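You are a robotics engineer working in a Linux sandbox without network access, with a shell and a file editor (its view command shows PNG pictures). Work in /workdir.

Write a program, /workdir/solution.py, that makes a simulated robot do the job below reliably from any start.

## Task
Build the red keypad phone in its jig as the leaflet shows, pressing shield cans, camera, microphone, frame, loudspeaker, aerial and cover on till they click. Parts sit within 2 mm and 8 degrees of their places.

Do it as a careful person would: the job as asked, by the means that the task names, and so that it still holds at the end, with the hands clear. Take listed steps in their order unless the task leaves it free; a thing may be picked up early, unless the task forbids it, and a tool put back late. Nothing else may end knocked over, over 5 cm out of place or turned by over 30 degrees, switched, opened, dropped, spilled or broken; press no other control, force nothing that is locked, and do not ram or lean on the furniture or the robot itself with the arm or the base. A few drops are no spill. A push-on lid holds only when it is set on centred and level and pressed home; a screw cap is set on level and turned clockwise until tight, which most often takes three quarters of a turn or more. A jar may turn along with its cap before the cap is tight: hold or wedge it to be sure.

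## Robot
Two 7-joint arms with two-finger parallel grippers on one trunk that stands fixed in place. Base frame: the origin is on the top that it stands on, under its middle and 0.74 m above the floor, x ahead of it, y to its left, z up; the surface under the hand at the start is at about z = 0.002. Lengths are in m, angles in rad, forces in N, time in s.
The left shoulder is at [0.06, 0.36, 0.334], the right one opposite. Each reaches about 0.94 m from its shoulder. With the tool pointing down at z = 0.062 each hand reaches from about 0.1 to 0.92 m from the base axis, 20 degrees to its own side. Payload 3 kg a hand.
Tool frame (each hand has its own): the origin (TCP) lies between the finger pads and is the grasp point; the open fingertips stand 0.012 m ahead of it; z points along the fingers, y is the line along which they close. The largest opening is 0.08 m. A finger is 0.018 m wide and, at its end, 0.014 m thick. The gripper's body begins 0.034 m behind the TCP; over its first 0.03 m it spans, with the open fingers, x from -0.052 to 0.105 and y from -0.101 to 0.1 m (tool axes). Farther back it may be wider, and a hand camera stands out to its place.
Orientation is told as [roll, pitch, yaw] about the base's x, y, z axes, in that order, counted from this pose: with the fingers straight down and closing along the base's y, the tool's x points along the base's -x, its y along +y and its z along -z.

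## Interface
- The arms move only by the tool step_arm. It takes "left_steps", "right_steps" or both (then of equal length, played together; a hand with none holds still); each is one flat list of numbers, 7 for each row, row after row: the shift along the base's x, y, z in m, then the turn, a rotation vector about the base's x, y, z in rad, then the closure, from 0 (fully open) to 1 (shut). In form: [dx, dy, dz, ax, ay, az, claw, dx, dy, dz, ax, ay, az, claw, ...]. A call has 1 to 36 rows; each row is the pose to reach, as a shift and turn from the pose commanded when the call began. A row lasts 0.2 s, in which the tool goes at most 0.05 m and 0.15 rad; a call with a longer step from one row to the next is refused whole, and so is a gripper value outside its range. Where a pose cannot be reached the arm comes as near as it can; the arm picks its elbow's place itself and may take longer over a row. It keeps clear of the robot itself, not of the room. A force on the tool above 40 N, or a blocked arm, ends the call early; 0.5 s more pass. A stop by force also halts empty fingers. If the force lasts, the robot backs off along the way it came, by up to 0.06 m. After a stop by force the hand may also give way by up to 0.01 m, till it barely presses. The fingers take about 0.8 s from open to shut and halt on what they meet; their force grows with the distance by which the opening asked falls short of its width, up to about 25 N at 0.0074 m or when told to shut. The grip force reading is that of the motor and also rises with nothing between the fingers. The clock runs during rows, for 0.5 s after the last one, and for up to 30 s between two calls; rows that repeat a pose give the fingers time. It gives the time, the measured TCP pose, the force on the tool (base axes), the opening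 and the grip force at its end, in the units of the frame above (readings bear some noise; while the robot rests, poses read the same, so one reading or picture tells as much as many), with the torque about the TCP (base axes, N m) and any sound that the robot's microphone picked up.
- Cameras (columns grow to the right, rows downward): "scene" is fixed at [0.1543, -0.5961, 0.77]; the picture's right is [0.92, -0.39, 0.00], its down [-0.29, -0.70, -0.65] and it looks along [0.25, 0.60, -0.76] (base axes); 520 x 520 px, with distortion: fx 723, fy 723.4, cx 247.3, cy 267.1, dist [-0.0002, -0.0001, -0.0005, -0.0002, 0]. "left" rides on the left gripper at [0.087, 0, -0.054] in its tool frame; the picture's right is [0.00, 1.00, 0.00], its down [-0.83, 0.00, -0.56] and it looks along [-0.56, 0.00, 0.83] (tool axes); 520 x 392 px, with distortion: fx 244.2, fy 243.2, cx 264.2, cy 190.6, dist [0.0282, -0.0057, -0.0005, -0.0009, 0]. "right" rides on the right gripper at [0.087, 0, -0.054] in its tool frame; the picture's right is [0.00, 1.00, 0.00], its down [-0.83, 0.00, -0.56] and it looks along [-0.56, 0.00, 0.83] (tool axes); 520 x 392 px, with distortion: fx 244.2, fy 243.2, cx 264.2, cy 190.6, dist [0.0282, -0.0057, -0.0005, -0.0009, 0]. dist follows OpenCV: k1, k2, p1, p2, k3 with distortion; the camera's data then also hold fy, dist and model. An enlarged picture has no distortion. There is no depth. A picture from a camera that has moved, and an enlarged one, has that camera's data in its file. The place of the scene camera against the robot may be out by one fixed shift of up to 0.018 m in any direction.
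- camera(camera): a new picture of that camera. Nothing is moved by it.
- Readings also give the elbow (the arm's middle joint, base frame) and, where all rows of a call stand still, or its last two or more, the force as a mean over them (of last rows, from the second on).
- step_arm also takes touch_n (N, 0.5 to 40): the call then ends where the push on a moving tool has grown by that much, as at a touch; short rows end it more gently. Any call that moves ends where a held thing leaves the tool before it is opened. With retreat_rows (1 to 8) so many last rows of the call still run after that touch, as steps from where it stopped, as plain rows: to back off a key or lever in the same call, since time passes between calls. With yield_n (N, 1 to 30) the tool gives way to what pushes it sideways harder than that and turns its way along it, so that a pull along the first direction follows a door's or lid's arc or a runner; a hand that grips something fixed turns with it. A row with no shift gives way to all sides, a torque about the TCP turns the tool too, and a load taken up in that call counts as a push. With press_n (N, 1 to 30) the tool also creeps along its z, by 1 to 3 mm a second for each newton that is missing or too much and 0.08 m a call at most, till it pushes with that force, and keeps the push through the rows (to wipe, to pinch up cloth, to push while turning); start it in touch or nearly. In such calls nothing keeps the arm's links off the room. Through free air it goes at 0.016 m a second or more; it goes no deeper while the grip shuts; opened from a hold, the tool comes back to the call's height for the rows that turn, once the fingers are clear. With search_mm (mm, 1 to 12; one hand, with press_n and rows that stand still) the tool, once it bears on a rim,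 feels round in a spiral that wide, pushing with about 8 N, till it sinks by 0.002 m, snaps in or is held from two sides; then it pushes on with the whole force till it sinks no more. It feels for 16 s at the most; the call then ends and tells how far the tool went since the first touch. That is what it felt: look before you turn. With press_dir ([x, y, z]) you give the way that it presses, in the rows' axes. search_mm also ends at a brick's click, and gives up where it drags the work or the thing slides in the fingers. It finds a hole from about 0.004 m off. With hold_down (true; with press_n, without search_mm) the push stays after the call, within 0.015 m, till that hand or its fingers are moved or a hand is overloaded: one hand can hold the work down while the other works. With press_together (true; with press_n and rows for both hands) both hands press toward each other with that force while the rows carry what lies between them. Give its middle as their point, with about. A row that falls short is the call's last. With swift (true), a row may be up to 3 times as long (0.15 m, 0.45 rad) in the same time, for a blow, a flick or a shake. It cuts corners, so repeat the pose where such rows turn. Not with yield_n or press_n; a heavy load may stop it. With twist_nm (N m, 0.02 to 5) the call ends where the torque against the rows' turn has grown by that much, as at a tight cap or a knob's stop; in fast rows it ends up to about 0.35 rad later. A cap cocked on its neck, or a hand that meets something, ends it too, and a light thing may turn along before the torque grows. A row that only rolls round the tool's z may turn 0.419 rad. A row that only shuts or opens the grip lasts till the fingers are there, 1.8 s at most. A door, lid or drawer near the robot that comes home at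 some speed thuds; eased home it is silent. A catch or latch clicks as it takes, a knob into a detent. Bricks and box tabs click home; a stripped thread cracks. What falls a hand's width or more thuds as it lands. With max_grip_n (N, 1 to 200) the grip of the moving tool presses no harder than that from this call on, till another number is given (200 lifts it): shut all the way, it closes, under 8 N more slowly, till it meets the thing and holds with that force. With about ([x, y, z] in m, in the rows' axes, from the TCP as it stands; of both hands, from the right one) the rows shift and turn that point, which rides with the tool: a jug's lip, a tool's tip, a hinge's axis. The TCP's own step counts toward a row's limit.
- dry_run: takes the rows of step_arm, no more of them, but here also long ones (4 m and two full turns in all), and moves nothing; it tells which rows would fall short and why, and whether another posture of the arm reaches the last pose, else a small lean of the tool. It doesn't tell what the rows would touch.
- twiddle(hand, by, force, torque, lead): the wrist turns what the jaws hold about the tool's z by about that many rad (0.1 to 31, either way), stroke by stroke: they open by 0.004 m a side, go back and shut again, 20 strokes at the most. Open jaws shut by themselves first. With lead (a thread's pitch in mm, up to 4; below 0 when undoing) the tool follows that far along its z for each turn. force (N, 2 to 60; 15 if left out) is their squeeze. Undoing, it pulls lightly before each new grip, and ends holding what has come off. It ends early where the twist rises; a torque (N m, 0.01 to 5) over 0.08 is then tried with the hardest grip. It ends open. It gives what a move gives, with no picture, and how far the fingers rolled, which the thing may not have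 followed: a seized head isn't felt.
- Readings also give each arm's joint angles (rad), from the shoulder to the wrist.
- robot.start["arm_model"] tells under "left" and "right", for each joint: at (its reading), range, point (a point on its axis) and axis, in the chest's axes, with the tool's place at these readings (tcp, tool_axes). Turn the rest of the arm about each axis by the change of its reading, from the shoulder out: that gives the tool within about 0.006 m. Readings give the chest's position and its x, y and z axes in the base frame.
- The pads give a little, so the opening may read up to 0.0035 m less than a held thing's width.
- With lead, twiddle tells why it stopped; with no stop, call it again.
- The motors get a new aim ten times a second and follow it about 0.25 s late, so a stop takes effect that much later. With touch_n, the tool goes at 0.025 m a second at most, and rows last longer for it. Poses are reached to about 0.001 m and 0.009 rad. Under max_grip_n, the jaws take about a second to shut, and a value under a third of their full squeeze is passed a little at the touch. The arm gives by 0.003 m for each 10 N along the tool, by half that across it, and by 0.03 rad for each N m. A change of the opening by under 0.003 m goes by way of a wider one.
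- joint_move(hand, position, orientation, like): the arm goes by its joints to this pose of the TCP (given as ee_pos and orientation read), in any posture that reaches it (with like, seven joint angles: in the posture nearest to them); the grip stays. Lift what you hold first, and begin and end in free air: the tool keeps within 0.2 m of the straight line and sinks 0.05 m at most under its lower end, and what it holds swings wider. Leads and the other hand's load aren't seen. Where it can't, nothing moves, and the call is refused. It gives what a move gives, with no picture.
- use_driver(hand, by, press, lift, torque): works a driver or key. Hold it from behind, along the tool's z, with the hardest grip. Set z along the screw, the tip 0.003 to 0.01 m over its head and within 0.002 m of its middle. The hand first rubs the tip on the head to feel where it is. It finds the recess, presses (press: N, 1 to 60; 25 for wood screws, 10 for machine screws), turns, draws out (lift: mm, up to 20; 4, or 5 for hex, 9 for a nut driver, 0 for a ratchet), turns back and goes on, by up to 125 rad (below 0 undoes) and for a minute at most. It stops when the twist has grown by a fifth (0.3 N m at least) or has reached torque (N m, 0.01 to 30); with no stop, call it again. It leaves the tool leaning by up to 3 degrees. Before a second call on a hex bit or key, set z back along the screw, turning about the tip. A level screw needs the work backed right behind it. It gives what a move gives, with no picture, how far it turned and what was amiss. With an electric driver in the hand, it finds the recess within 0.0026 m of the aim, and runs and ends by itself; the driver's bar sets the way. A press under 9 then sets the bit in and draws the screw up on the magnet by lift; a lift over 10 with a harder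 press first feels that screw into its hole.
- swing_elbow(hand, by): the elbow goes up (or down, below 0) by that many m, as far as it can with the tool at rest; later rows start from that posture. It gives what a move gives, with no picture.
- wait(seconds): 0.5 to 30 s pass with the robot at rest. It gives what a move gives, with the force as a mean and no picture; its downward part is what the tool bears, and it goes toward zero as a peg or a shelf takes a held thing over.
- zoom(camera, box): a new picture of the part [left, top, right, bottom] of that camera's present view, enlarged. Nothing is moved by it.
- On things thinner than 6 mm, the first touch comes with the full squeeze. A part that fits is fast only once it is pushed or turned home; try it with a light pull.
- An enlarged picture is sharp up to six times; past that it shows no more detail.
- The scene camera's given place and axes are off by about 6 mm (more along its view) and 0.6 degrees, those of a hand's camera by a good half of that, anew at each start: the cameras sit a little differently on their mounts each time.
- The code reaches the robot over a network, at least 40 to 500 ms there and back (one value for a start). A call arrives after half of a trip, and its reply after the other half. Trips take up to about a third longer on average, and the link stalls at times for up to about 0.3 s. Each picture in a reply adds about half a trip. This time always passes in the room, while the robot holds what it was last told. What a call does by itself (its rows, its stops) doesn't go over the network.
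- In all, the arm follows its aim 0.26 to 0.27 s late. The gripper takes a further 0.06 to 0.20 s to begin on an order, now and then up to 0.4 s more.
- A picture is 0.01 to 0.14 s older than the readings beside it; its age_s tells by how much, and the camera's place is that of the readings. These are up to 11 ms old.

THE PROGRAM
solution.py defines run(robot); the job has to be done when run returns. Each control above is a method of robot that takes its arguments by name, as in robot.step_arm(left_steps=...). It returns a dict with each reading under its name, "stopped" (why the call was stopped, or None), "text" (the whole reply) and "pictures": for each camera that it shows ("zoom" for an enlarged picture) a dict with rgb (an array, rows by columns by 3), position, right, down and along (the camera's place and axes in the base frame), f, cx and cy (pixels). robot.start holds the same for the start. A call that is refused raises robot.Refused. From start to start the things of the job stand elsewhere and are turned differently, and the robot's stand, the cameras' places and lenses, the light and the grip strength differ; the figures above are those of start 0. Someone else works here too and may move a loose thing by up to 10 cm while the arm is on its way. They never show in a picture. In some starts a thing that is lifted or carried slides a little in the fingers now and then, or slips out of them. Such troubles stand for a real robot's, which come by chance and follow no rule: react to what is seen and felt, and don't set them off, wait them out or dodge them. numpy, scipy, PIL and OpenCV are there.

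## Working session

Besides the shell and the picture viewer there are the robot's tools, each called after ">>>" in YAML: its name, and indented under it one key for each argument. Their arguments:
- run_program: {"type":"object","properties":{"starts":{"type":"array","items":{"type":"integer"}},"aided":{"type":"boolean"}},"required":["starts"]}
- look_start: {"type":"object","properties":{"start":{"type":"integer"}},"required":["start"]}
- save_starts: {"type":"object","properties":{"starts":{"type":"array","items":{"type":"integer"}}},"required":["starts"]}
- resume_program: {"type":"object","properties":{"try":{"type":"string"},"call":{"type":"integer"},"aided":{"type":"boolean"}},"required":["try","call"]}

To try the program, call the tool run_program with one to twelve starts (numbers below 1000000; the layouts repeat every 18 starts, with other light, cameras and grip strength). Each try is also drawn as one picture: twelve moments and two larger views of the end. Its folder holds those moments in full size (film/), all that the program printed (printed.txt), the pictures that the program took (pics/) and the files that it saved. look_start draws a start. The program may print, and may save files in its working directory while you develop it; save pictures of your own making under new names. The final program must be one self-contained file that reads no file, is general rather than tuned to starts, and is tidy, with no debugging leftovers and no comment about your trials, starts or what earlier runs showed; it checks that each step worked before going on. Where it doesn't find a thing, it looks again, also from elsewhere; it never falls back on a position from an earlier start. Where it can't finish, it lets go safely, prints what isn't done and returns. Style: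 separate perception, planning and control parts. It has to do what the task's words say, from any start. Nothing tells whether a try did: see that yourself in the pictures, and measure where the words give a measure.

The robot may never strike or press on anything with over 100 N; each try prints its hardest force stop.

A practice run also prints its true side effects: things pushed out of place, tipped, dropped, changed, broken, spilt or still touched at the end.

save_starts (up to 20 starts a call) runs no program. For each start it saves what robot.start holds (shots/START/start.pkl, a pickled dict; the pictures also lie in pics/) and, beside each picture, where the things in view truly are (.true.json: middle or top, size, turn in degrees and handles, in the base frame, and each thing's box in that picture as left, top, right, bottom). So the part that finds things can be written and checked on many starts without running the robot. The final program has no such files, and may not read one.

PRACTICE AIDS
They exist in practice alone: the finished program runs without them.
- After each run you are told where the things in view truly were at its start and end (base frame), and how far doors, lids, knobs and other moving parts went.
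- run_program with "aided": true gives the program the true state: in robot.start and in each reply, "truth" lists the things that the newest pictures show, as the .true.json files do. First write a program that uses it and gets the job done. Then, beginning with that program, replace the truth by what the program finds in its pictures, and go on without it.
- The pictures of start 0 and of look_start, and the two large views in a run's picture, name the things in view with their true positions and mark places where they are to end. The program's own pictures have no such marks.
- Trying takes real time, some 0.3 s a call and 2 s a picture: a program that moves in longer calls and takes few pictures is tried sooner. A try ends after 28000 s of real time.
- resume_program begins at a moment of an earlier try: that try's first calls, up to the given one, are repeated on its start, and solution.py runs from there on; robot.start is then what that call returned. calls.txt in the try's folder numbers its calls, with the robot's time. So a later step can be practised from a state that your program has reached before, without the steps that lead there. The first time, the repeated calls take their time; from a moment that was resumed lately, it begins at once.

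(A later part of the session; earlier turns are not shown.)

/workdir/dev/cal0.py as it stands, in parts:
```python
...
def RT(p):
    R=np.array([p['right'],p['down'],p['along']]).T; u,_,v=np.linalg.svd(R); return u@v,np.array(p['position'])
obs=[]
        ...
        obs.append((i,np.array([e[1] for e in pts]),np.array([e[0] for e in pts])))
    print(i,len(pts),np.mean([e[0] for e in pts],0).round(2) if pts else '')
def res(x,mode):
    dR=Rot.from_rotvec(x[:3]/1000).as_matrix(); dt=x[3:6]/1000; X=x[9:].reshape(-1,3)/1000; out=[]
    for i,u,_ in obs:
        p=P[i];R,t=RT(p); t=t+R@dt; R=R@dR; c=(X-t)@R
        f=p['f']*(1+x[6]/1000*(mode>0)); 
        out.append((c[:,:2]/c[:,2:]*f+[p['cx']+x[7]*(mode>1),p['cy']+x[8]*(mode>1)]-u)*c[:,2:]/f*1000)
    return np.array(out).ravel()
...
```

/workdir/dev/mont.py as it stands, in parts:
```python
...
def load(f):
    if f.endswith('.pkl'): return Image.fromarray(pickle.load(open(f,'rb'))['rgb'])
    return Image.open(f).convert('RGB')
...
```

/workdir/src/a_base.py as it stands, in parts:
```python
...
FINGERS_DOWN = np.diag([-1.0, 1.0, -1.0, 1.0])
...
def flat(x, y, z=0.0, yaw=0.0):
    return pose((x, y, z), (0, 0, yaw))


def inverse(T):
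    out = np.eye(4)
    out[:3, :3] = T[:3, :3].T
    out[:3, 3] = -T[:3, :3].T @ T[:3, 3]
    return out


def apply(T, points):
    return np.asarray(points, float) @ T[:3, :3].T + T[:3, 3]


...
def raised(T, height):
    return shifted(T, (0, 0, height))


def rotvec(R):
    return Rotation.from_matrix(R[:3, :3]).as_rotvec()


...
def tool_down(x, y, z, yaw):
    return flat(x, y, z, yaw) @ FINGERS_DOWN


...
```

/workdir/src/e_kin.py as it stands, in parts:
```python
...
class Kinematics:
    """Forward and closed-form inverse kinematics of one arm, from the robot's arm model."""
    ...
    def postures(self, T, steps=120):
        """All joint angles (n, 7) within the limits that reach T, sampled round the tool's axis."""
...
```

```bash
cd /workdir; cat runs/009_start0/printed.txt | tail -5; python3 -c "
import pickle,numpy as np
L=pickle.load(open('runs/009_start0/log.pkl','rb'))
f=lambda v,n=1:' '.join(f'{x:.{n}f}' for x in v)
for t,c,p,r,e,cl,s in L: print(t,f(c[[0,1,2,5]],2),'|',f(p-[400,150,100]),'|',f(r,0),'|',f(e-[400,150,100]),s or '')
"
```

```text
zero 0.00 0.00 0.00 0.00 | 0.3 2.2 1.3 | 0 0 -1 | 1.6 2.9 1.5 
zero 0.00 0.00 0.00 0.00 | 0.3 2.2 1.3 | 1 0 -1 | 1.6 2.9 1.5 
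zero 0.00 0.00 0.00 0.00 | 0.3 2.1 1.3 | 0 0 -1 | 1.6 2.8 1.5 
zero 0.00 0.00 0.00 0.00 | 0.3 2.1 1.3 | 1 0 -1 | 1.6 2.9 1.6 
x+ 0.20 0.00 0.00 0.00 | 0.3 2.2 1.3 | 1 0 -1 | 1.6 2.9 1.5 
x+ 0.40 0.00 0.00 0.00 | 0.3 2.1 1.3 | 0 0 -1 | 1.6 2.8 1.6 
x+ 0.60 0.00 0.00 0.00 | 1.4 1.6 1.3 | 1 0 -0 | 2.5 2.4 1.4 
x+ 0.80 0.00 0.00 0.00 | 1.5 1.6 1.3 | 1 -0 -0 | 2.5 2.4 1.4 
x+ 1.00 0.00 0.00 0.00 | 0.8 0.7 1.4 | 1 -0 -1 | 2.1 1.5 1.4 
x+ 1.20 0.00 0.00 0.00 | 0.7 0.7 1.4 | 1 0 -0 | 2.1 1.6 1.4 
x+ 1.40 0.00 0.00 0.00 | 1.3 1.5 1.2 | 0 0 -0 | 2.5 2.5 1.3 
x+ 1.60 0.00 0.00 0.00 | 1.3 1.5 1.2 | 0 0 -1 | 2.4 2.4 1.4 
x+ 1.80 0.00 0.00 0.00 | 2.2 1.3 2.3 | 0 0 -0 | 3.6 1.9 2.5 
x+ 2.00 0.00 0.00 0.00 | 2.1 1.3 2.3 | 0 0 -0 | 3.5 1.9 2.4 
x+ 2.20 0.00 0.00 0.00 | 2.1 1.3 2.3 | 0 0 -0 | 3.6 1.9 2.5 
x+ 2.40 0.00 0.00 0.00 | 3.0 0.9 2.2 | 1 0 -0 | 4.5 1.6 2.3 
x+ 2.60 0.00 0.00 0.00 | 3.0 0.9 2.2 | 1 0 -0 | 4.4 1.6 2.3 
x+ 2.80 0.00 0.00 0.00 | 3.6 1.8 2.2 | 0 0 0 | 4.8 2.5 2.4 
x+ 3.00 0.00 0.00 0.00 | 3.6 1.7 2.2 | 0 0 -0 | 4.8 2.4 2.4 
x+ 3.20 0.00 0.00 0.00 | 3.6 1.7 2.2 | 0 0 -0 | 4.8 2.4 2.4 
x+ 3.40 0.00 0.00 0.00 | 4.5 1.5 2.2 | 0 0 -0 | 6.0 2.2 2.4 
x+ 3.60 0.00 0.00 0.00 | 4.5 1.5 2.2 | 0 0 -0 | 5.9 2.2 2.4 
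x+ 3.80 0.00 0.00 0.00 | 4.5 1.5 2.2 | 0 0 -0 | 5.9 2.2 2.4 
x+ 4.00 0.00 0.00 0.00 | 4.8 2.2 3.1 | 0 0 -0 | 6.2 2.9 3.4 
x- 3.80 0.00 0.00 0.00 | 4.4 1.4 2.2 | 0 0 -0 | 5.7 2.0 2.1 
x- 3.60 0.00 0.00 0.00 | 4.4 1.5 2.2 | 0 0 -0 | 5.7 2.1 2.2 
x- 3.40 0.00 0.00 0.00 | 4.6 1.3 3.2 | 0 -0 -0 | 5.6 2.3 3.3 
x- 3.20 0.00 0.00 0.00 | 3.6 1.8 2.1 | 0 0 -0 | 4.6 2.5 2.4 
x- 3.00 0.00 0.00 0.00 | 4.1 0.3 2.2 | 1 0 -0 | 5.4 1.1 2.2 
x- 2.80 0.00 0.00 0.00 | 4.4 1.4 2.0 | 0 0 -0 | 5.7 2.0 2.0 
x- 2.60 0.00 0.00 0.00 | 4.1 0.4 2.0 | 1 0 -1 | 5.5 1.0 2.3 
x- 2.40 0.00 0.00 0.00 | 3.4 0.8 2.0 | 1 -0 -0 | 4.5 1.7 2.0 
x- 2.20 0.00 0.00 0.00 | 2.3 1.2 1.9 | 0 0 -0 | 3.5 2.0 2.1 
x- 2.00 0.00 0.00 0.00 | 2.4 1.2 2.0 | 0 0 -0 | 3.6 2.0 2.1 
y+long 2.00 0.20 0.00 0.00 | 2.6 2.0 2.0 | 0 0 -0 | 3.8 2.9 1.9 
y+long 2.00 0.40 0.00 0.00 | 3.7 1.7 1.1 | 1 -0 -0 | 4.8 2.4 1.3 
y+long 2.00 0.60 0.00 0.00 | 3.7 1.7 1.1 | 1 -0 -0 | 4.8 2.3 1.3 
y+long 2.00 0.80 0.00 0.00 | 2.8 2.1 1.9 | 1 0 -0 | 3.9 2.8 2.0 
y+long 2.00 1.00 0.00 0.00 | 2.8 2.1 1.9 | 1 0 -0 | 3.9 2.8 2.0 
y+long 2.00 1.20 0.00 0.00 | 3.6 1.8 0.6 | 0 0 -0 | 4.7 2.6 1.0 
y+long 2.00 1.40 0.00 0.00 | 4.1 2.7 0.8 | 0 0 0 | 5.3 3.5 0.9 
y+long 2.00 1.60 0.00 0.00 | 3.0 3.1 0.8 | 1 0 -0 | 4.1 3.8 0.9 
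y+long 2.00 1.80 0.00 0.00 | 3.0 3.1 0.8 | 1 0 -0 | 4.1 3.8 0.9 
y+long 2.00 2.00 0.00 0.00 | 2.1 3.4 1.0 | 0 0 -0 | 3.6 4.3 1.0 
z 2.00 2.00 -3.00 0.00 | 2.2 3.4 -1.9 | 1 1 -0 | 3.2 4.2 -1.9 
z 2.00 2.00 -6.00 0.00 | 3.0 3.1 -4.6 | 1 0 -1 | 4.0 3.8 -4.3 
z 2.00 2.00 -9.00 0.00 | 2.9 3.0 -6.8 | 0 -1 -0 | 4.1 3.8 -6.9 
z 2.00 2.00 -12.00 0.00 | 2.9 3.0 -9.8 | 0 0 0 | 4.1 3.6 -9.8 
z 2.00 2.00 -15.00 0.00 | 2.8 3.2 -12.6 | 1 0 -1 | 4.0 4.0 -12.4 
z 2.00 2.00 -18.00 0.00 | 3.0 3.1 -16.2 | 0 -0 0 | 3.9 4.0 -15.9 
z 2.00 2.00 -21.00 0.00 | 2.9 2.9 -19.2 | 1 0 -0 | 3.9 3.6 -19.0 
z 2.00 2.00 -24.00 0.00 | 1.3 2.5 -22.2 | 1 0 -1 | 2.5 3.2 -22.2 
ztouch 2.00 2.00 -27.00 0.00 | 1.9 3.5 -25.3 | 1 0 -0 | 3.1 4.2 -25.2 
ztouch 2.00 2.00 -30.00 0.00 | 2.8 3.3 -27.3 | 1 -0 -0 | 3.9 4.0 -27.2 
ztouch 2.00 2.00 -33.00 0.00 | 2.9 4.2 -30.7 | 0 0 -0 | 4.2 4.7 -30.5 
ztouch 2.00 2.00 -36.00 0.00 | 1.6 3.4 -34.0 | 0 0 -1 | 3.1 4.2 -33.7 
ztouch 2.00 2.00 -39.00 0.00 | 2.4 3.5 -37.5 | 1 1 0 | 3.8 4.1 -37.2 
ztouch 2.00 2.00 -42.00 0.00 | 2.4 3.4 -41.3 | 0 -0 -1 | 3.6 4.3 -41.1 
xtouch 2.25 2.00 -42.00 0.00 | 3.3 3.4 -40.4 | 1 1 0 | 4.4 4.4 -40.1 
xtouch 2.50 2.00 -42.00 0.00 | 3.2 3.2 -40.4 | 0 0 -0 | 4.3 4.2 -40.2 
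xtouch 2.75 2.00 -42.00 0.00 | 3.2 3.2 -40.4 | 0 0 -0 | 4.3 4.2 -40.1 
xtouch 3.00 2.00 -42.00 0.00 | 3.2 3.2 -40.4 | 0 0 -0 | 4.3 4.2 -40.1 
xtouch 3.25 2.00 -42.00 0.00 | 3.2 3.2 -40.4 | 0 0 -0 | 4.3 4.2 -40.1 
xtouch 3.50 2.00 -42.00 0.00 | 3.2 3.2 -40.4 | 0 0 -0 | 4.3 4.2 -40.1 
xtouch 3.75 2.00 -42.00 0.00 | 4.3 2.7 -40.4 | 1 0 -0 | 5.2 3.8 -40.2 
xtouch 4.00 2.00 -42.00 0.00 | 4.3 2.7 -40.4 | 1 0 -0 | 5.2 3.8 -40.2 
xyield 4.25 2.00 -42.00 0.00 | 4.3 2.7 -40.4 | 1 0 -0 | 5.2 3.8 -40.2 
xyield 4.50 2.00 -42.00 0.00 | 5.5 3.3 -40.4 | 0 0 0 | 6.7 4.2 -40.3 
xyield 4.75 2.00 -42.00 0.00 | 5.5 3.3 -40.4 | 0 0 0 | 6.7 4.2 -40.3 
xyield 5.00 2.00 -42.00 0.00 | 5.5 3.3 -40.4 | 1 0 -0 | 6.7 4.2 -40.3 
xyield 5.25 2.00 -42.00 0.00 | 5.5 3.3 -40.4 | 0 0 0 | 6.7 4.2 -40.3 
xyield 5.50 2.00 -42.00 0.00 | 5.5 3.3 -40.4 | 1 0 -0 | 6.7 4.2 -40.3 
xyield 5.75 2.00 -42.00 0.00 | 6.6 3.1 -40.4 | 0 -0 -0 | 7.5 3.8 -40.4 
xyield 6.00 2.00 -42.00 0.00 | 6.6 3.1 -40.4 | 0 -0 -0 | 7.5 3.8 -40.3 
yaw 6.00 2.00 -42.00 3.00 | 6.6 3.1 -40.4 | 0 -0 -0 | 7.5 3.8 -40.3 
yaw 6.00 2.00 -42.00 6.00 | 6.6 2.9 -40.8 | 0 -0 8 | 7.6 3.8 -40.7 
yaw 6.00 2.00 -42.00 9.00 | 6.6 3.0 -40.8 | 1 -0 8 | 7.6 3.8 -40.8 
yaw 6.00 2.00 -42.00 12.00 | 6.6 3.0 -40.8 | 1 -0 8 | 7.6 3.8 -40.8 
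yaw 6.00 2.00 -42.00 15.00 | 6.6 3.0 -40.7 | 0 -0 17 | 7.6 3.8 -40.8 
yaw 6.00 2.00 -42.00 18.00 | 6.6 3.0 -40.7 | 0 0 17 | 7.6 3.8 -40.8 
yaw 6.00 2.00 -42.00 21.00 | 6.6 3.0 -40.7 | 0 0 17 | 7.6 3.8 -40.8 
yaw 6.00 2.00 -42.00 24.00 | 6.4 3.0 -40.8 | 1 -0 26 | 7.6 3.8 -40.8 
big 26.00 2.00 -42.00 24.00 | 25.3 3.7 -41.3 | 1 1 27 | 26.3 4.4 -41.1 
big 6.00 2.00 -42.00 24.00 | 3.9 2.2 -39.8 | 0 -1 26 | 5.1 2.8 -39.5 
big 26.00 2.00 -42.00 24.00 | 25.9 1.7 -40.3 | 1 1 26 | 27.0 2.7 -40.3 
big 6.00 2.00 -42.00 24.00 | 6.0 0.3 -39.0 | 0 -1 26 | 7.2 1.0 -38.7 
```

```bash
cd /workdir; python3 -c "
import pickle,numpy as np
np.set_printoptions(suppress=True,linewidth=200,precision=2)
L=pickle.load(open('runs/009_start0/log.pkl','rb'))
P=np.array([l[2] for l in L]); E=np.array([l[4] for l in L]); C=np.array([l[1][:3] for l in L])
keep=np.r_[True,np.linalg.norm(np.diff(P,axis=0),axis=1)>.3]; Q=P[keep]; print(len(Q))
best=[]
for th in np.arange(-45,45,.5):
  for q in np.arange(.8,1.3,.02):
    a=np.radians(th); u=Q[:,:2]@[np.cos(a),np.sin(a)]; v=Q[:,:2]@[-np.sin(a),np.cos(a)]
    best.append((abs(np.exp(2j*np.pi*u/q).mean())+abs(np.exp(2j*np.pi*v/q).mean()),th,q))
print(np.array(sorted(best)[-3:])); print('z',[(round(q,2),round(abs(np.exp(2j*np.pi*Q[:,2]/q).mean()),2)) for q in (.9,.95,1,1.05,1.1)])
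for nm,A in (('cam',P),('ee',E)):
  D=np.diff(A,axis=0); a=np.radians(-26); R=np.array([[np.cos(a),-np.sin(a),0],[np.sin(a),np.cos(a),0],[0,0,1]])
  m=np.linalg.norm(np.diff(P,axis=0),axis=1)>.3
  print(nm); print((D@R)[m][:26].T)
print('resid'); print(((P-C-(P-C)[0])@R)[keep].T)
"
```

```text
47
[[  1.23 -22.     1.08]
 [  1.23 -23.     1.06]
 [  1.23 -23.5    1.06]]
z [(0.9, np.float64(0.21)), (0.95, np.float64(0.21)), (1, np.float64(0.18)), (1.05, np.float64(0.23)), (1.1, np.float64(0.28))]
cam
[[ 1.19 -0.22  0.18  0.88  0.97  0.15  0.88 -0.02 -0.03  0.19 -1.05  1.11 -0.2   0.18 -0.89 -1.08 -0.18  1.04 -0.92  0.85  0.04 -1.16 -0.94  0.07  0.89 -0.1 ]
 [ 0.08 -1.15  0.96  0.24  0.06  1.07  0.22  0.74 -0.86 -0.14  0.04 -1.1   1.1  -1.04  0.02 -0.09  0.82  0.18  0.01  0.08  1.05 -0.15 -0.13  0.05  0.06 -0.15]
 [ 0.01  0.1  -0.23  1.1  -0.1  -0.   -0.01  0.91 -0.91  1.01 -1.14  0.13 -0.2  -0.    0.01 -0.12  0.   -0.88  0.77 -1.31  0.2  -0.01  0.2  -2.93 -2.66 -2.24]]
ee
[[ 0.98  0.04 -0.04  1.3   0.94 -0.04  1.17 -0.04 -0.05 -0.18 -0.99  1.33 -0.12  0.26 -1.21 -1.03 -0.21  1.12 -1.03  0.81  0.14 -1.21 -0.67 -0.32  0.89  0.09]
 [ 0.04 -0.98  0.98  0.08  0.12  0.98  0.35  0.76 -1.03  0.14 -0.26 -0.91  0.94 -0.99  0.19 -0.17  0.9  -0.01  0.05  0.17  1.07 -0.26  0.23 -0.27 -0.01  0.04]
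 [-0.2   0.   -0.1   1.1  -0.2   0.1   0.    1.   -1.3   1.1  -0.9  -0.2  -0.2   0.3  -0.3   0.1  -0.2  -0.6   0.7  -1.   -0.1   0.    0.1  -2.9  -2.4  -2.6 ]]
resid
[[ 0.    0.7   0.13 -0.07  0.47  0.82  0.61  1.01  0.46  0.61  1.12  0.25  1.54  1.52  1.87  1.16  0.26  0.44  1.57  0.83  1.86  1.99  0.92  0.16  0.23  1.12  1.01  1.05  0.9   1.01  1.1  -0.17
  -0.07  0.75  0.54 -0.3   0.38  0.34  1.01  0.86  1.    0.89  0.74 -0.76 -1.35  0.67  1.37]
 [ 0.   -0.28 -1.6  -0.8  -0.75 -1.01 -0.12 -0.26  0.21 -0.56 -0.43 -0.3  -1.32 -0.12 -1.08 -0.98 -0.98 -0.22 -0.22 -0.57 -0.84  0.03 -0.3  -0.79 -0.74 -0.68 -0.83 -0.78 -0.68 -0.66 -0.88 -1.97
  -0.77 -0.6   0.26 -0.97 -0.61 -0.65 -0.4  -1.21 -0.46 -0.77 -1.03 -0.86 -2.8  -2.45 -3.6 ]
 [ 0.    0.01  0.12 -0.12  0.99  0.89  0.89  0.89  1.81  0.9   1.92  0.78  0.91  0.71  0.71  0.72  0.61  0.71 -0.17  0.6  -0.7  -0.5  -0.51 -0.3  -0.23  0.11  0.87  0.9   1.11  0.52  0.51  0.48
   0.4   1.42  1.01  0.7   0.26 -0.56  0.27  0.29  0.3   0.32 -0.07 -0.54  0.95  0.43  1.73]]
```

```bash
cd /workdir
python3 - <<'EOF'
s=open('dev/cal0.py').read()
s=s[:s.index('def res(')].replace("    print(i,len(pts)","    0 and print(i,len(pts)")
s+='''
np.set_printoptions(suppress=True,linewidth=200)
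def res(x,mode):
    dR=Rot.from_rotvec(x[:3]/1000).as_matrix(); dt=x[3:6]/1000; X=x[9:].reshape(-1,3)/1000; out=[]
    Rb=Rot.from_rotvec(x[6:9]/1000*(mode==1)).as_matrix()
    for i,u,_ in obs:
        p=P[i];R,t=RT(p)
        if mode==2: R=p['pose'][1]@Rot.from_rotvec([-.468,-.4665,1.520]).as_matrix()
        R=Rb@R; t=t+R@dt; R=R@dR; c=(X-t)@R; f=p['f']
        out.append((c[:,:2]/c[:,2:]*f+[p['cx'],p['cy']]-u)*c[:,2:]/f*1000)
    return np.r_[np.array(out).ravel(),x[6:9]*1e-3]
X0=np.c_[obs[0][2]@Rk.T+[234,167],np.full(12,18)]
for mode in (0,1,2):
    s=least_squares(res,np.r_[np.zeros(9),X0.ravel()],args=(mode,))
    r=s.fun[:-3].reshape(len(obs),12,2); print(mode,s.x[:9].round(2),'rms mm',r.std().round(3),s.x[9:].reshape(-1,3).mean(0))
    print(r.mean(1).round(2).T)
def r2(x): return np.array([Rot.from_matrix((Rot.from_rotvec(x[3:]).as_matrix()@p['pose'][1]@Rot.from_rotvec(x[:3]).as_matrix()).T@RT(p)[0]).as_rotvec() for p in P]).ravel()*1000
s=least_squares(r2,[-.468,-.4665,1.52,0,0,0]); print(s.x,s.fun.std())
'''
open('dev/cal2.py','w').write(s)
EOF
python3 dev/cal2.py
```

```text
0 [-1.54 -3.38  2.88  0.78  0.56 -4.66  0.   -0.    0.  ] rms mm 0.093 [225.35024304 169.54666384  17.9576791 ]
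[[-0.06  0.06  0.15  0.02 -0.25 -0.01 -0.02  0.04  0.16  0.02  0.02 -0.08 -0.03  0.02 -0.04 -0.07  0.07]
 [-0.1  -0.03 -0.01 -0.03 -0.05 -0.06 -0.19  0.16 -0.11 -0.07 -0.02  0.07  0.06  0.12  0.11  0.05  0.11]]
1 [ 0.38 -0.37  2.87  0.29  0.85 -4.66 -3.07 -1.92 -0.05] rms mm 0.087 [225.62945984 169.05957989  17.95157576]
[[-0.06  0.06  0.08  0.   -0.21 -0.02 -0.03  0.04  0.14  0.02  0.03  0.   -0.04  0.02 -0.04 -0.06  0.06]
 [-0.11 -0.04 -0.05  0.01 -0.09 -0.08 -0.12  0.22 -0.13 -0.07  0.01  0.02  0.05  0.12  0.1   0.05  0.1 ]]
2 [ 1.54 -3.06  3.76  0.59  1.1  -4.03  0.    0.    0.  ] rms mm 0.126 [225.4393318  169.31988311  18.0199993 ]
[[-0.17  0.07  0.25  0.02 -0.23 -0.07 -0.06 -0.04  0.19 -0.22  0.09  0.01  0.06  0.09  0.02 -0.06  0.05]
 [-0.16 -0.05 -0.08  0.12 -0.24 -0.14 -0.08  0.22 -0.15  0.06  0.04 -0.02  0.05  0.13  0.13  0.05  0.12]]
[-0.46781203 -0.46729657  1.51828289  0.00108217  0.0006011  -0.00200197] 0.7609350470897063
```

```bash
cd /workdir
cat > dev/xarm.py <<'EOF'
import pickle
np.set_printoptions(suppress=True,linewidth=170,precision=2)
MOUNT=np.array([[0,-.8271,-.5621,86.5],[1,0,0,0],[0,-.5621,.8271,-53.7],[0,0,0,1]])
class XA:
    def __init__(s,robot,h):
        s.r=robot;s.h=h;s.K=Kinematics(robot.start['arm_model'][h],flat(0,0,334));s.claw=0;s.err=[];s.take(robot.start)
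    def take(s,r):
        s.last=r;s.q=np.array(r[s.h+'_joint angles']);s.T=np.eye(4)
        s.T[:3,:3]=Rotation.from_euler('xyz',r[s.h+'_orientation']).as_matrix()@FINGERS_DOWN[:3,:3];s.T[:3,3]=1000*np.array(r[s.h+'_ee_pos']);s.read=s.T.copy()
        if r['stopped']: print('STOP',r['stopped'])
        if 'out of reach' in r['text']: print('SHORT')
    def step(s,T,v=45,hold=0,**k):
        d=T[:3,3]-s.T[:3,3];w=rotvec(T@inverse(s.T));n=int(max(1,np.ceil(np.linalg.norm(d)/v),np.ceil(np.linalg.norm(w)/.14)))
        rows=[]
        for i in range(1,n+1): rows+=[*map(float,d*i/n/1000),*map(float,w*i/n),s.claw]
        r=s.r.step_arm(**{s.h+'_steps':rows+rows[-7:]*hold},**k);s.take(r);return r
    def jm(s,T):
        Q=s.K.postures(T); like=Q[np.argmin(abs(Q[:,2])+abs(Q[:,4]))]
        r=s.r.joint_move(hand=s.h,position=list(T[:3,3]/1000),orientation=list(Rotation.from_matrix((T@FINGERS_DOWN)[:3,:3]).as_euler('xyz')),like=list(like));s.take(r)
    def shot(s,name,pt,rad):
        c=apply(inverse(s.T@MOUNT),pt);u=264.2+244.2*c[0]/c[2];v=190.6+243.2*c[1]/c[2]
        z=np.clip(196/(244*rad/c[2]),1,6);hh=196/z;w=260/z;u=np.clip(u,w,520-w);v=np.clip(v,hh,392-hh)
        r=s.r.zoom(camera=s.h,box=[float(max(0,u-w)),float(max(0,v-hh)),float(min(520,u+w)),float(min(392,v+hh))]);p=dict(r['pictures']['zoom'])
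        C=np.eye(4);C[:3,:3]=Rotation.from_matrix(np.array([p['right'],p['down'],p['along']]).T).as_matrix();C[:3,3]=p['position']*1000
        G=C@inverse(MOUNT);s.err.append(np.r_[C[:3,3]-(s.read@MOUNT)[:3,3],rotvec(G@inverse(s.read))]);e=np.mean(s.err,0)
        C[:3,:3]=pose(turn=-e[3:])[:3,:3]@C[:3,:3];C[:3,3]-=e[:3];s.T=C@inverse(MOUNT)
        p['pose']=(s.read[:3,3]/1000,s.read[:3,:3]);p['tool']=s.T;p['truth']=r.get('truth');p['width']=s.last[s.h+'_width']
        if name: pickle.dump(p,open(name+'.pkl','wb'))
        return p
    def view(s,name,pt,rad,yaw,ang,height,jm=False):
        pt=np.array(pt,float);T=tool_down(0,0,0,yaw);fw=np.array([np.cos(yaw),np.sin(yaw),0])
        T[:3,3]=pt+[0,0,height]-fw*height*np.tan(ang)-apply(T,MOUNT[:3,3])
        if jm: s.jm(raised(T,max(0,110-T[2,3])))
        s.step(T); return s.shot(name,pt,rad)
EOF
cat src/a_base.py src/e_kin.py dev/xarm.py > solution.py; cat >> solution.py <<'EOF'
def run(robot):
    R=XA(robot,'right');L=XA(robot,'left');D=np.radians
    R.jm(tool_down(380,-560,330,0)); L.jm(tool_down(400,200,200,0)); L.jm(tool_down(400,100,100,0))
    L.shot(None,(400,100,0),20); T0=L.T.copy()
    for w in [(0,1,0)]*5+[(0,-1,0)]*5+[(1,0,0)]*5+[(-1,0,0)]*5:
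        L.take(robot.step_arm(left_steps=[0,0,0,*map(float,np.array(w)*D(.5)),0])); L.shot(None,(400,100,0),20)
        print(w,L.T[:3,3]-T0[:3,3],np.degrees(rotvec(L.T@inverse(T0))))
    def up(): L.step(raised(L.T,max(0,100-L.T[2,3])))
    for k,(az,an,hg) in enumerate([(0,14,130),(0,42,110),(-90,42,110),(90,42,110)]):
        for j,c in enumerate([(372,40,12),(256,40,12)]):
            if j==0: up()
            L.view(f'jig_{k}_{j}',c,40,D(az),D(an),hg,jm=j==0)
    for k,(az,an,hg) in enumerate([(0,40,150),(-90,25,200),(-90,50,120)]):
        up(); L.view(f'cover_{k}_0',(447,-96,12),70,D(az),D(an),hg,jm=True); L.shot(f'cover_{k}_1',(475,-61,14),30)
    S={'earpiece':[330,-62,15],'microphone':[284,-57,14],'torch':[236,-58,16],'aerial':[235,-120,15],'speaker':[283,-103,16],'ped':[329,-108,12],'scan':[328,-156,12],'motor':[282,-153,15],'sim':[233,-184,13],'jack':[281,-197,16],'camera':[327,-198,16],'lcan':[353,-278,3]}
    for k,(az,an,hg) in enumerate([(0,10,100),(0,52,88),(-90,52,88)]):
        up()
        for j,(n,c) in enumerate(S.items()):
            L.view(f'{n}_{k}_0',np.array(c)+[0,0,0],22 if n=='aerial' else 12,D(az),D(an),hg+(12 if n=='lcan' else 0),jm=j==0)
    for k,(az,an,hg) in enumerate([(-90,45,120),(0,35,130)]):
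        up(); L.view(f'battery_{k}_0',(421,-309,6),40,D(az),D(an),hg) 
    up(); L.jm(tool_down(330,-130,220,0)); L.shot('tray_0_0',(283,-127,8),100)
    L.jm(tool_down(380,240,260,0)); L.shot('bigtray_0_0',(267,240,8),130)
    for c in (0,.5,.8,1):
        L.claw=c; L.step(L.T); L.shot(f'fing_{int(c*10)}',apply(L.T,(0,0,5)),30 if c else 50); print(c,L.last['left_width'],L.last['left_grasp_force'])
    L.shot('fing_z',apply(L.T,(0,0,5)),10)
    print(np.mean(L.err,0)*[1,1,1,1000,1000,1000])
EOF
```

```text
(no output)
```

>>> run_program:
  starts: [0]
  aided: true

```text
start 0: the program ran to its end; ended at 126 s after 181 calls; force stops 0; side effects: none; picture: runs/010_start0/film.png
truly, at the start (base frame, m): front shell middle [0.536, 0.316, 0.006], turned -115.0 degrees; keypad middle [0.234, 0.167, 0.015], turned -111.0 degrees; display middle [0.267, 0.24, 0.015], turned -118.0 degrees; earpiece middle [0.33, -0.062, 0.015], turned -91.0 degrees; circuit board middle [0.3, 0.315, 0.015], turned -112.0 degrees; vibration motor middle [0.282, -0.153, 0.015], turned -91.0 degrees; earphone jack middle [0.281, -0.197, 0.016], turned -91.0 degrees; torch module middle [0.236, -0.058, 0.016], turned -91.0 degrees; sim card middle [0.233, -0.184, 0.013], turned -91.0 degrees; phone battery middle [0.421, -0.309, 0.006], turned 176.0 degrees; large shield can middle [0.353, -0.278, 0.003], turned -134.0 degrees; small shield can middle [0.328, -0.156, 0.012], turned -91.0 degrees; phone camera middle [0.327, -0.198, 0.016], turned -91.0 degrees; microphone middle [0.284, -0.057, 0.014], turned -91.0 degrees; inner frame middle [0.44, 0.156, 0.005], turned -2.0 degrees; round loudspeaker middle [0.283, -0.103, 0.016], turned -91.0 degrees
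truly, at the end (base frame, m): front shell middle [0.536, 0.316, 0.006], turned -115.0 degrees; keypad middle [0.234, 0.167, 0.015], turned -111.0 degrees; earpiece middle [0.33, -0.062, 0.015], turned -91.0 degrees; vibration motor middle [0.282, -0.153, 0.015], turned -91.0 degrees; earphone jack middle [0.281, -0.197, 0.016], turned -91.0 degrees; torch module middle [0.236, -0.058, 0.016], turned -91.0 degrees; sim card middle [0.233, -0.184, 0.013], turned -91.0 degrees; phone battery middle [0.421, -0.309, 0.006], turned 176.0 degrees; large shield can middle [0.353, -0.278, 0.003], turned -134.0 degrees; small shield can middle [0.328, -0.156, 0.012], turned -91.0 degrees; phone camera middle [0.327, -0.198, 0.016], turned -91.0 degrees; microphone middle [0.284, -0.057, 0.014], turned -91.0 degrees; inner frame middle [0.44, 0.156, 0.005], turned -2.0 degrees; round loudspeaker middle [0.283, -0.103, 0.016], turned -91.0 degrees; aerial middle [0.235, -0.12, 0.015], turned -91.0 degrees; back cover middle [0.447, -0.096, 0.008], turned -39.0 degrees
(0, 1, 0) [ 0.3  -0.1   0.89] [ 0.12  0.35 -0.01]
(0, 1, 0) [-0.15  0.29  0.85] [-0.    0.78  0.  ]
(0, 1, 0) [0.09 0.05 1.12] [0.19 1.2  0.01]
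(0, 1, 0) [0.35 0.48 0.77] [-0.09  1.87 -0.02]
(0, 1, 0) [ 0.44  0.16 -0.37] [0.12 2.36 0.02]
(0, -1, 0) [0.25 0.28 0.09] [-0.11  1.85 -0.01]
(0, -1, 0) [ 0.97 -0.09 -0.44] [0.19 1.23 0.03]
(0, -1, 0) [0.02 0.5  0.56] [-0.01  0.78  0.01]
(0, -1, 0) [ 0.58  0.16 -0.35] [-0.22  0.3  -0.01]
(0, -1, 0) [0.39 0.18 0.1 ] [ 0.08 -0.34  0.01]
(1, 0, 0) [ 0.49  0.26 -0.07] [ 0.45 -0.22 -0.03]
(1, 0, 0) [ 0.18 -0.81 -0.05] [ 0.88 -0.42 -0.  ]
(1, 0, 0) [ 0.32 -1.01  0.13] [ 1.59 -0.13 -0.04]
(1, 0, 0) [ 0.12 -0.   -0.05] [ 2.03 -0.34  0.03]
(1, 0, 0) [ 0.17 -0.52  0.88] [ 2.68 -0.08 -0.06]
(-1, 0, 0) [-0.11 -0.05  0.93] [ 1.99 -0.34  0.03]
(-1, 0, 0) [-0.08 -0.29  0.75] [ 1.55 -0.16 -0.06]
(-1, 0, 0) [0.21 0.03 0.74] [ 1.08  0.04 -0.01]
(-1, 0, 0) [ 0.47 -0.22  0.85] [ 0.42 -0.24 -0.03]
(-1, 0, 0) [ 0.47 -0.24  0.75] [-0.06 -0.04 -0.  ]
0 0.0802 0.0
0.5 0.0398 0.0
0.8 0.0161 0.1
1 0.0 19.3
[-1.04 -0.63 -0.15  1.08  0.69 -0.21]
```

```bash
cd /workdir; cat runs/010_start0/printed.txt | cut -c1-200
```

```text
(0, 1, 0) [ 0.3  -0.1   0.89] [ 0.12  0.35 -0.01]
(0, 1, 0) [-0.15  0.29  0.85] [-0.    0.78  0.  ]
(0, 1, 0) [0.09 0.05 1.12] [0.19 1.2  0.01]
(0, 1, 0) [0.35 0.48 0.77] [-0.09  1.87 -0.02]
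(0, 1, 0) [ 0.44  0.16 -0.37] [0.12 2.36 0.02]
(0, -1, 0) [0.25 0.28 0.09] [-0.11  1.85 -0.01]
(0, -1, 0) [ 0.97 -0.09 -0.44] [0.19 1.23 0.03]
(0, -1, 0) [0.02 0.5  0.56] [-0.01  0.78  0.01]
(0, -1, 0) [ 0.58  0.16 -0.35] [-0.22  0.3  -0.01]
(0, -1, 0) [0.39 0.18 0.1 ] [ 0.08 -0.34  0.01]
(1, 0, 0) [ 0.49  0.26 -0.07] [ 0.45 -0.22 -0.03]
(1, 0, 0) [ 0.18 -0.81 -0.05] [ 0.88 -0.42 -0.  ]
(1, 0, 0) [ 0.32 -1.01  0.13] [ 1.59 -0.13 -0.04]
(1, 0, 0) [ 0.12 -0.   -0.05] [ 2.03 -0.34  0.03]
(1, 0, 0) [ 0.17 -0.52  0.88] [ 2.68 -0.08 -0.06]
(-1, 0, 0) [-0.11 -0.05  0.93] [ 1.99 -0.34  0.03]
(-1, 0, 0) [-0.08 -0.29  0.75] [ 1.55 -0.16 -0.06]
(-1, 0, 0) [0.21 0.03 0.74] [ 1.08  0.04 -0.01]
(-1, 0, 0) [ 0.47 -0.22  0.85] [ 0.42 -0.24 -0.03]
(-1, 0, 0) [ 0.47 -0.24  0.75] [-0.06 -0.04 -0.  ]
0 0.0802 0.0
0.5 0.0398 0.0
0.8 0.0161 0.1
1 0.0 19.3
[-1.04 -0.63 -0.15  1.08  0.69 -0.21]
```

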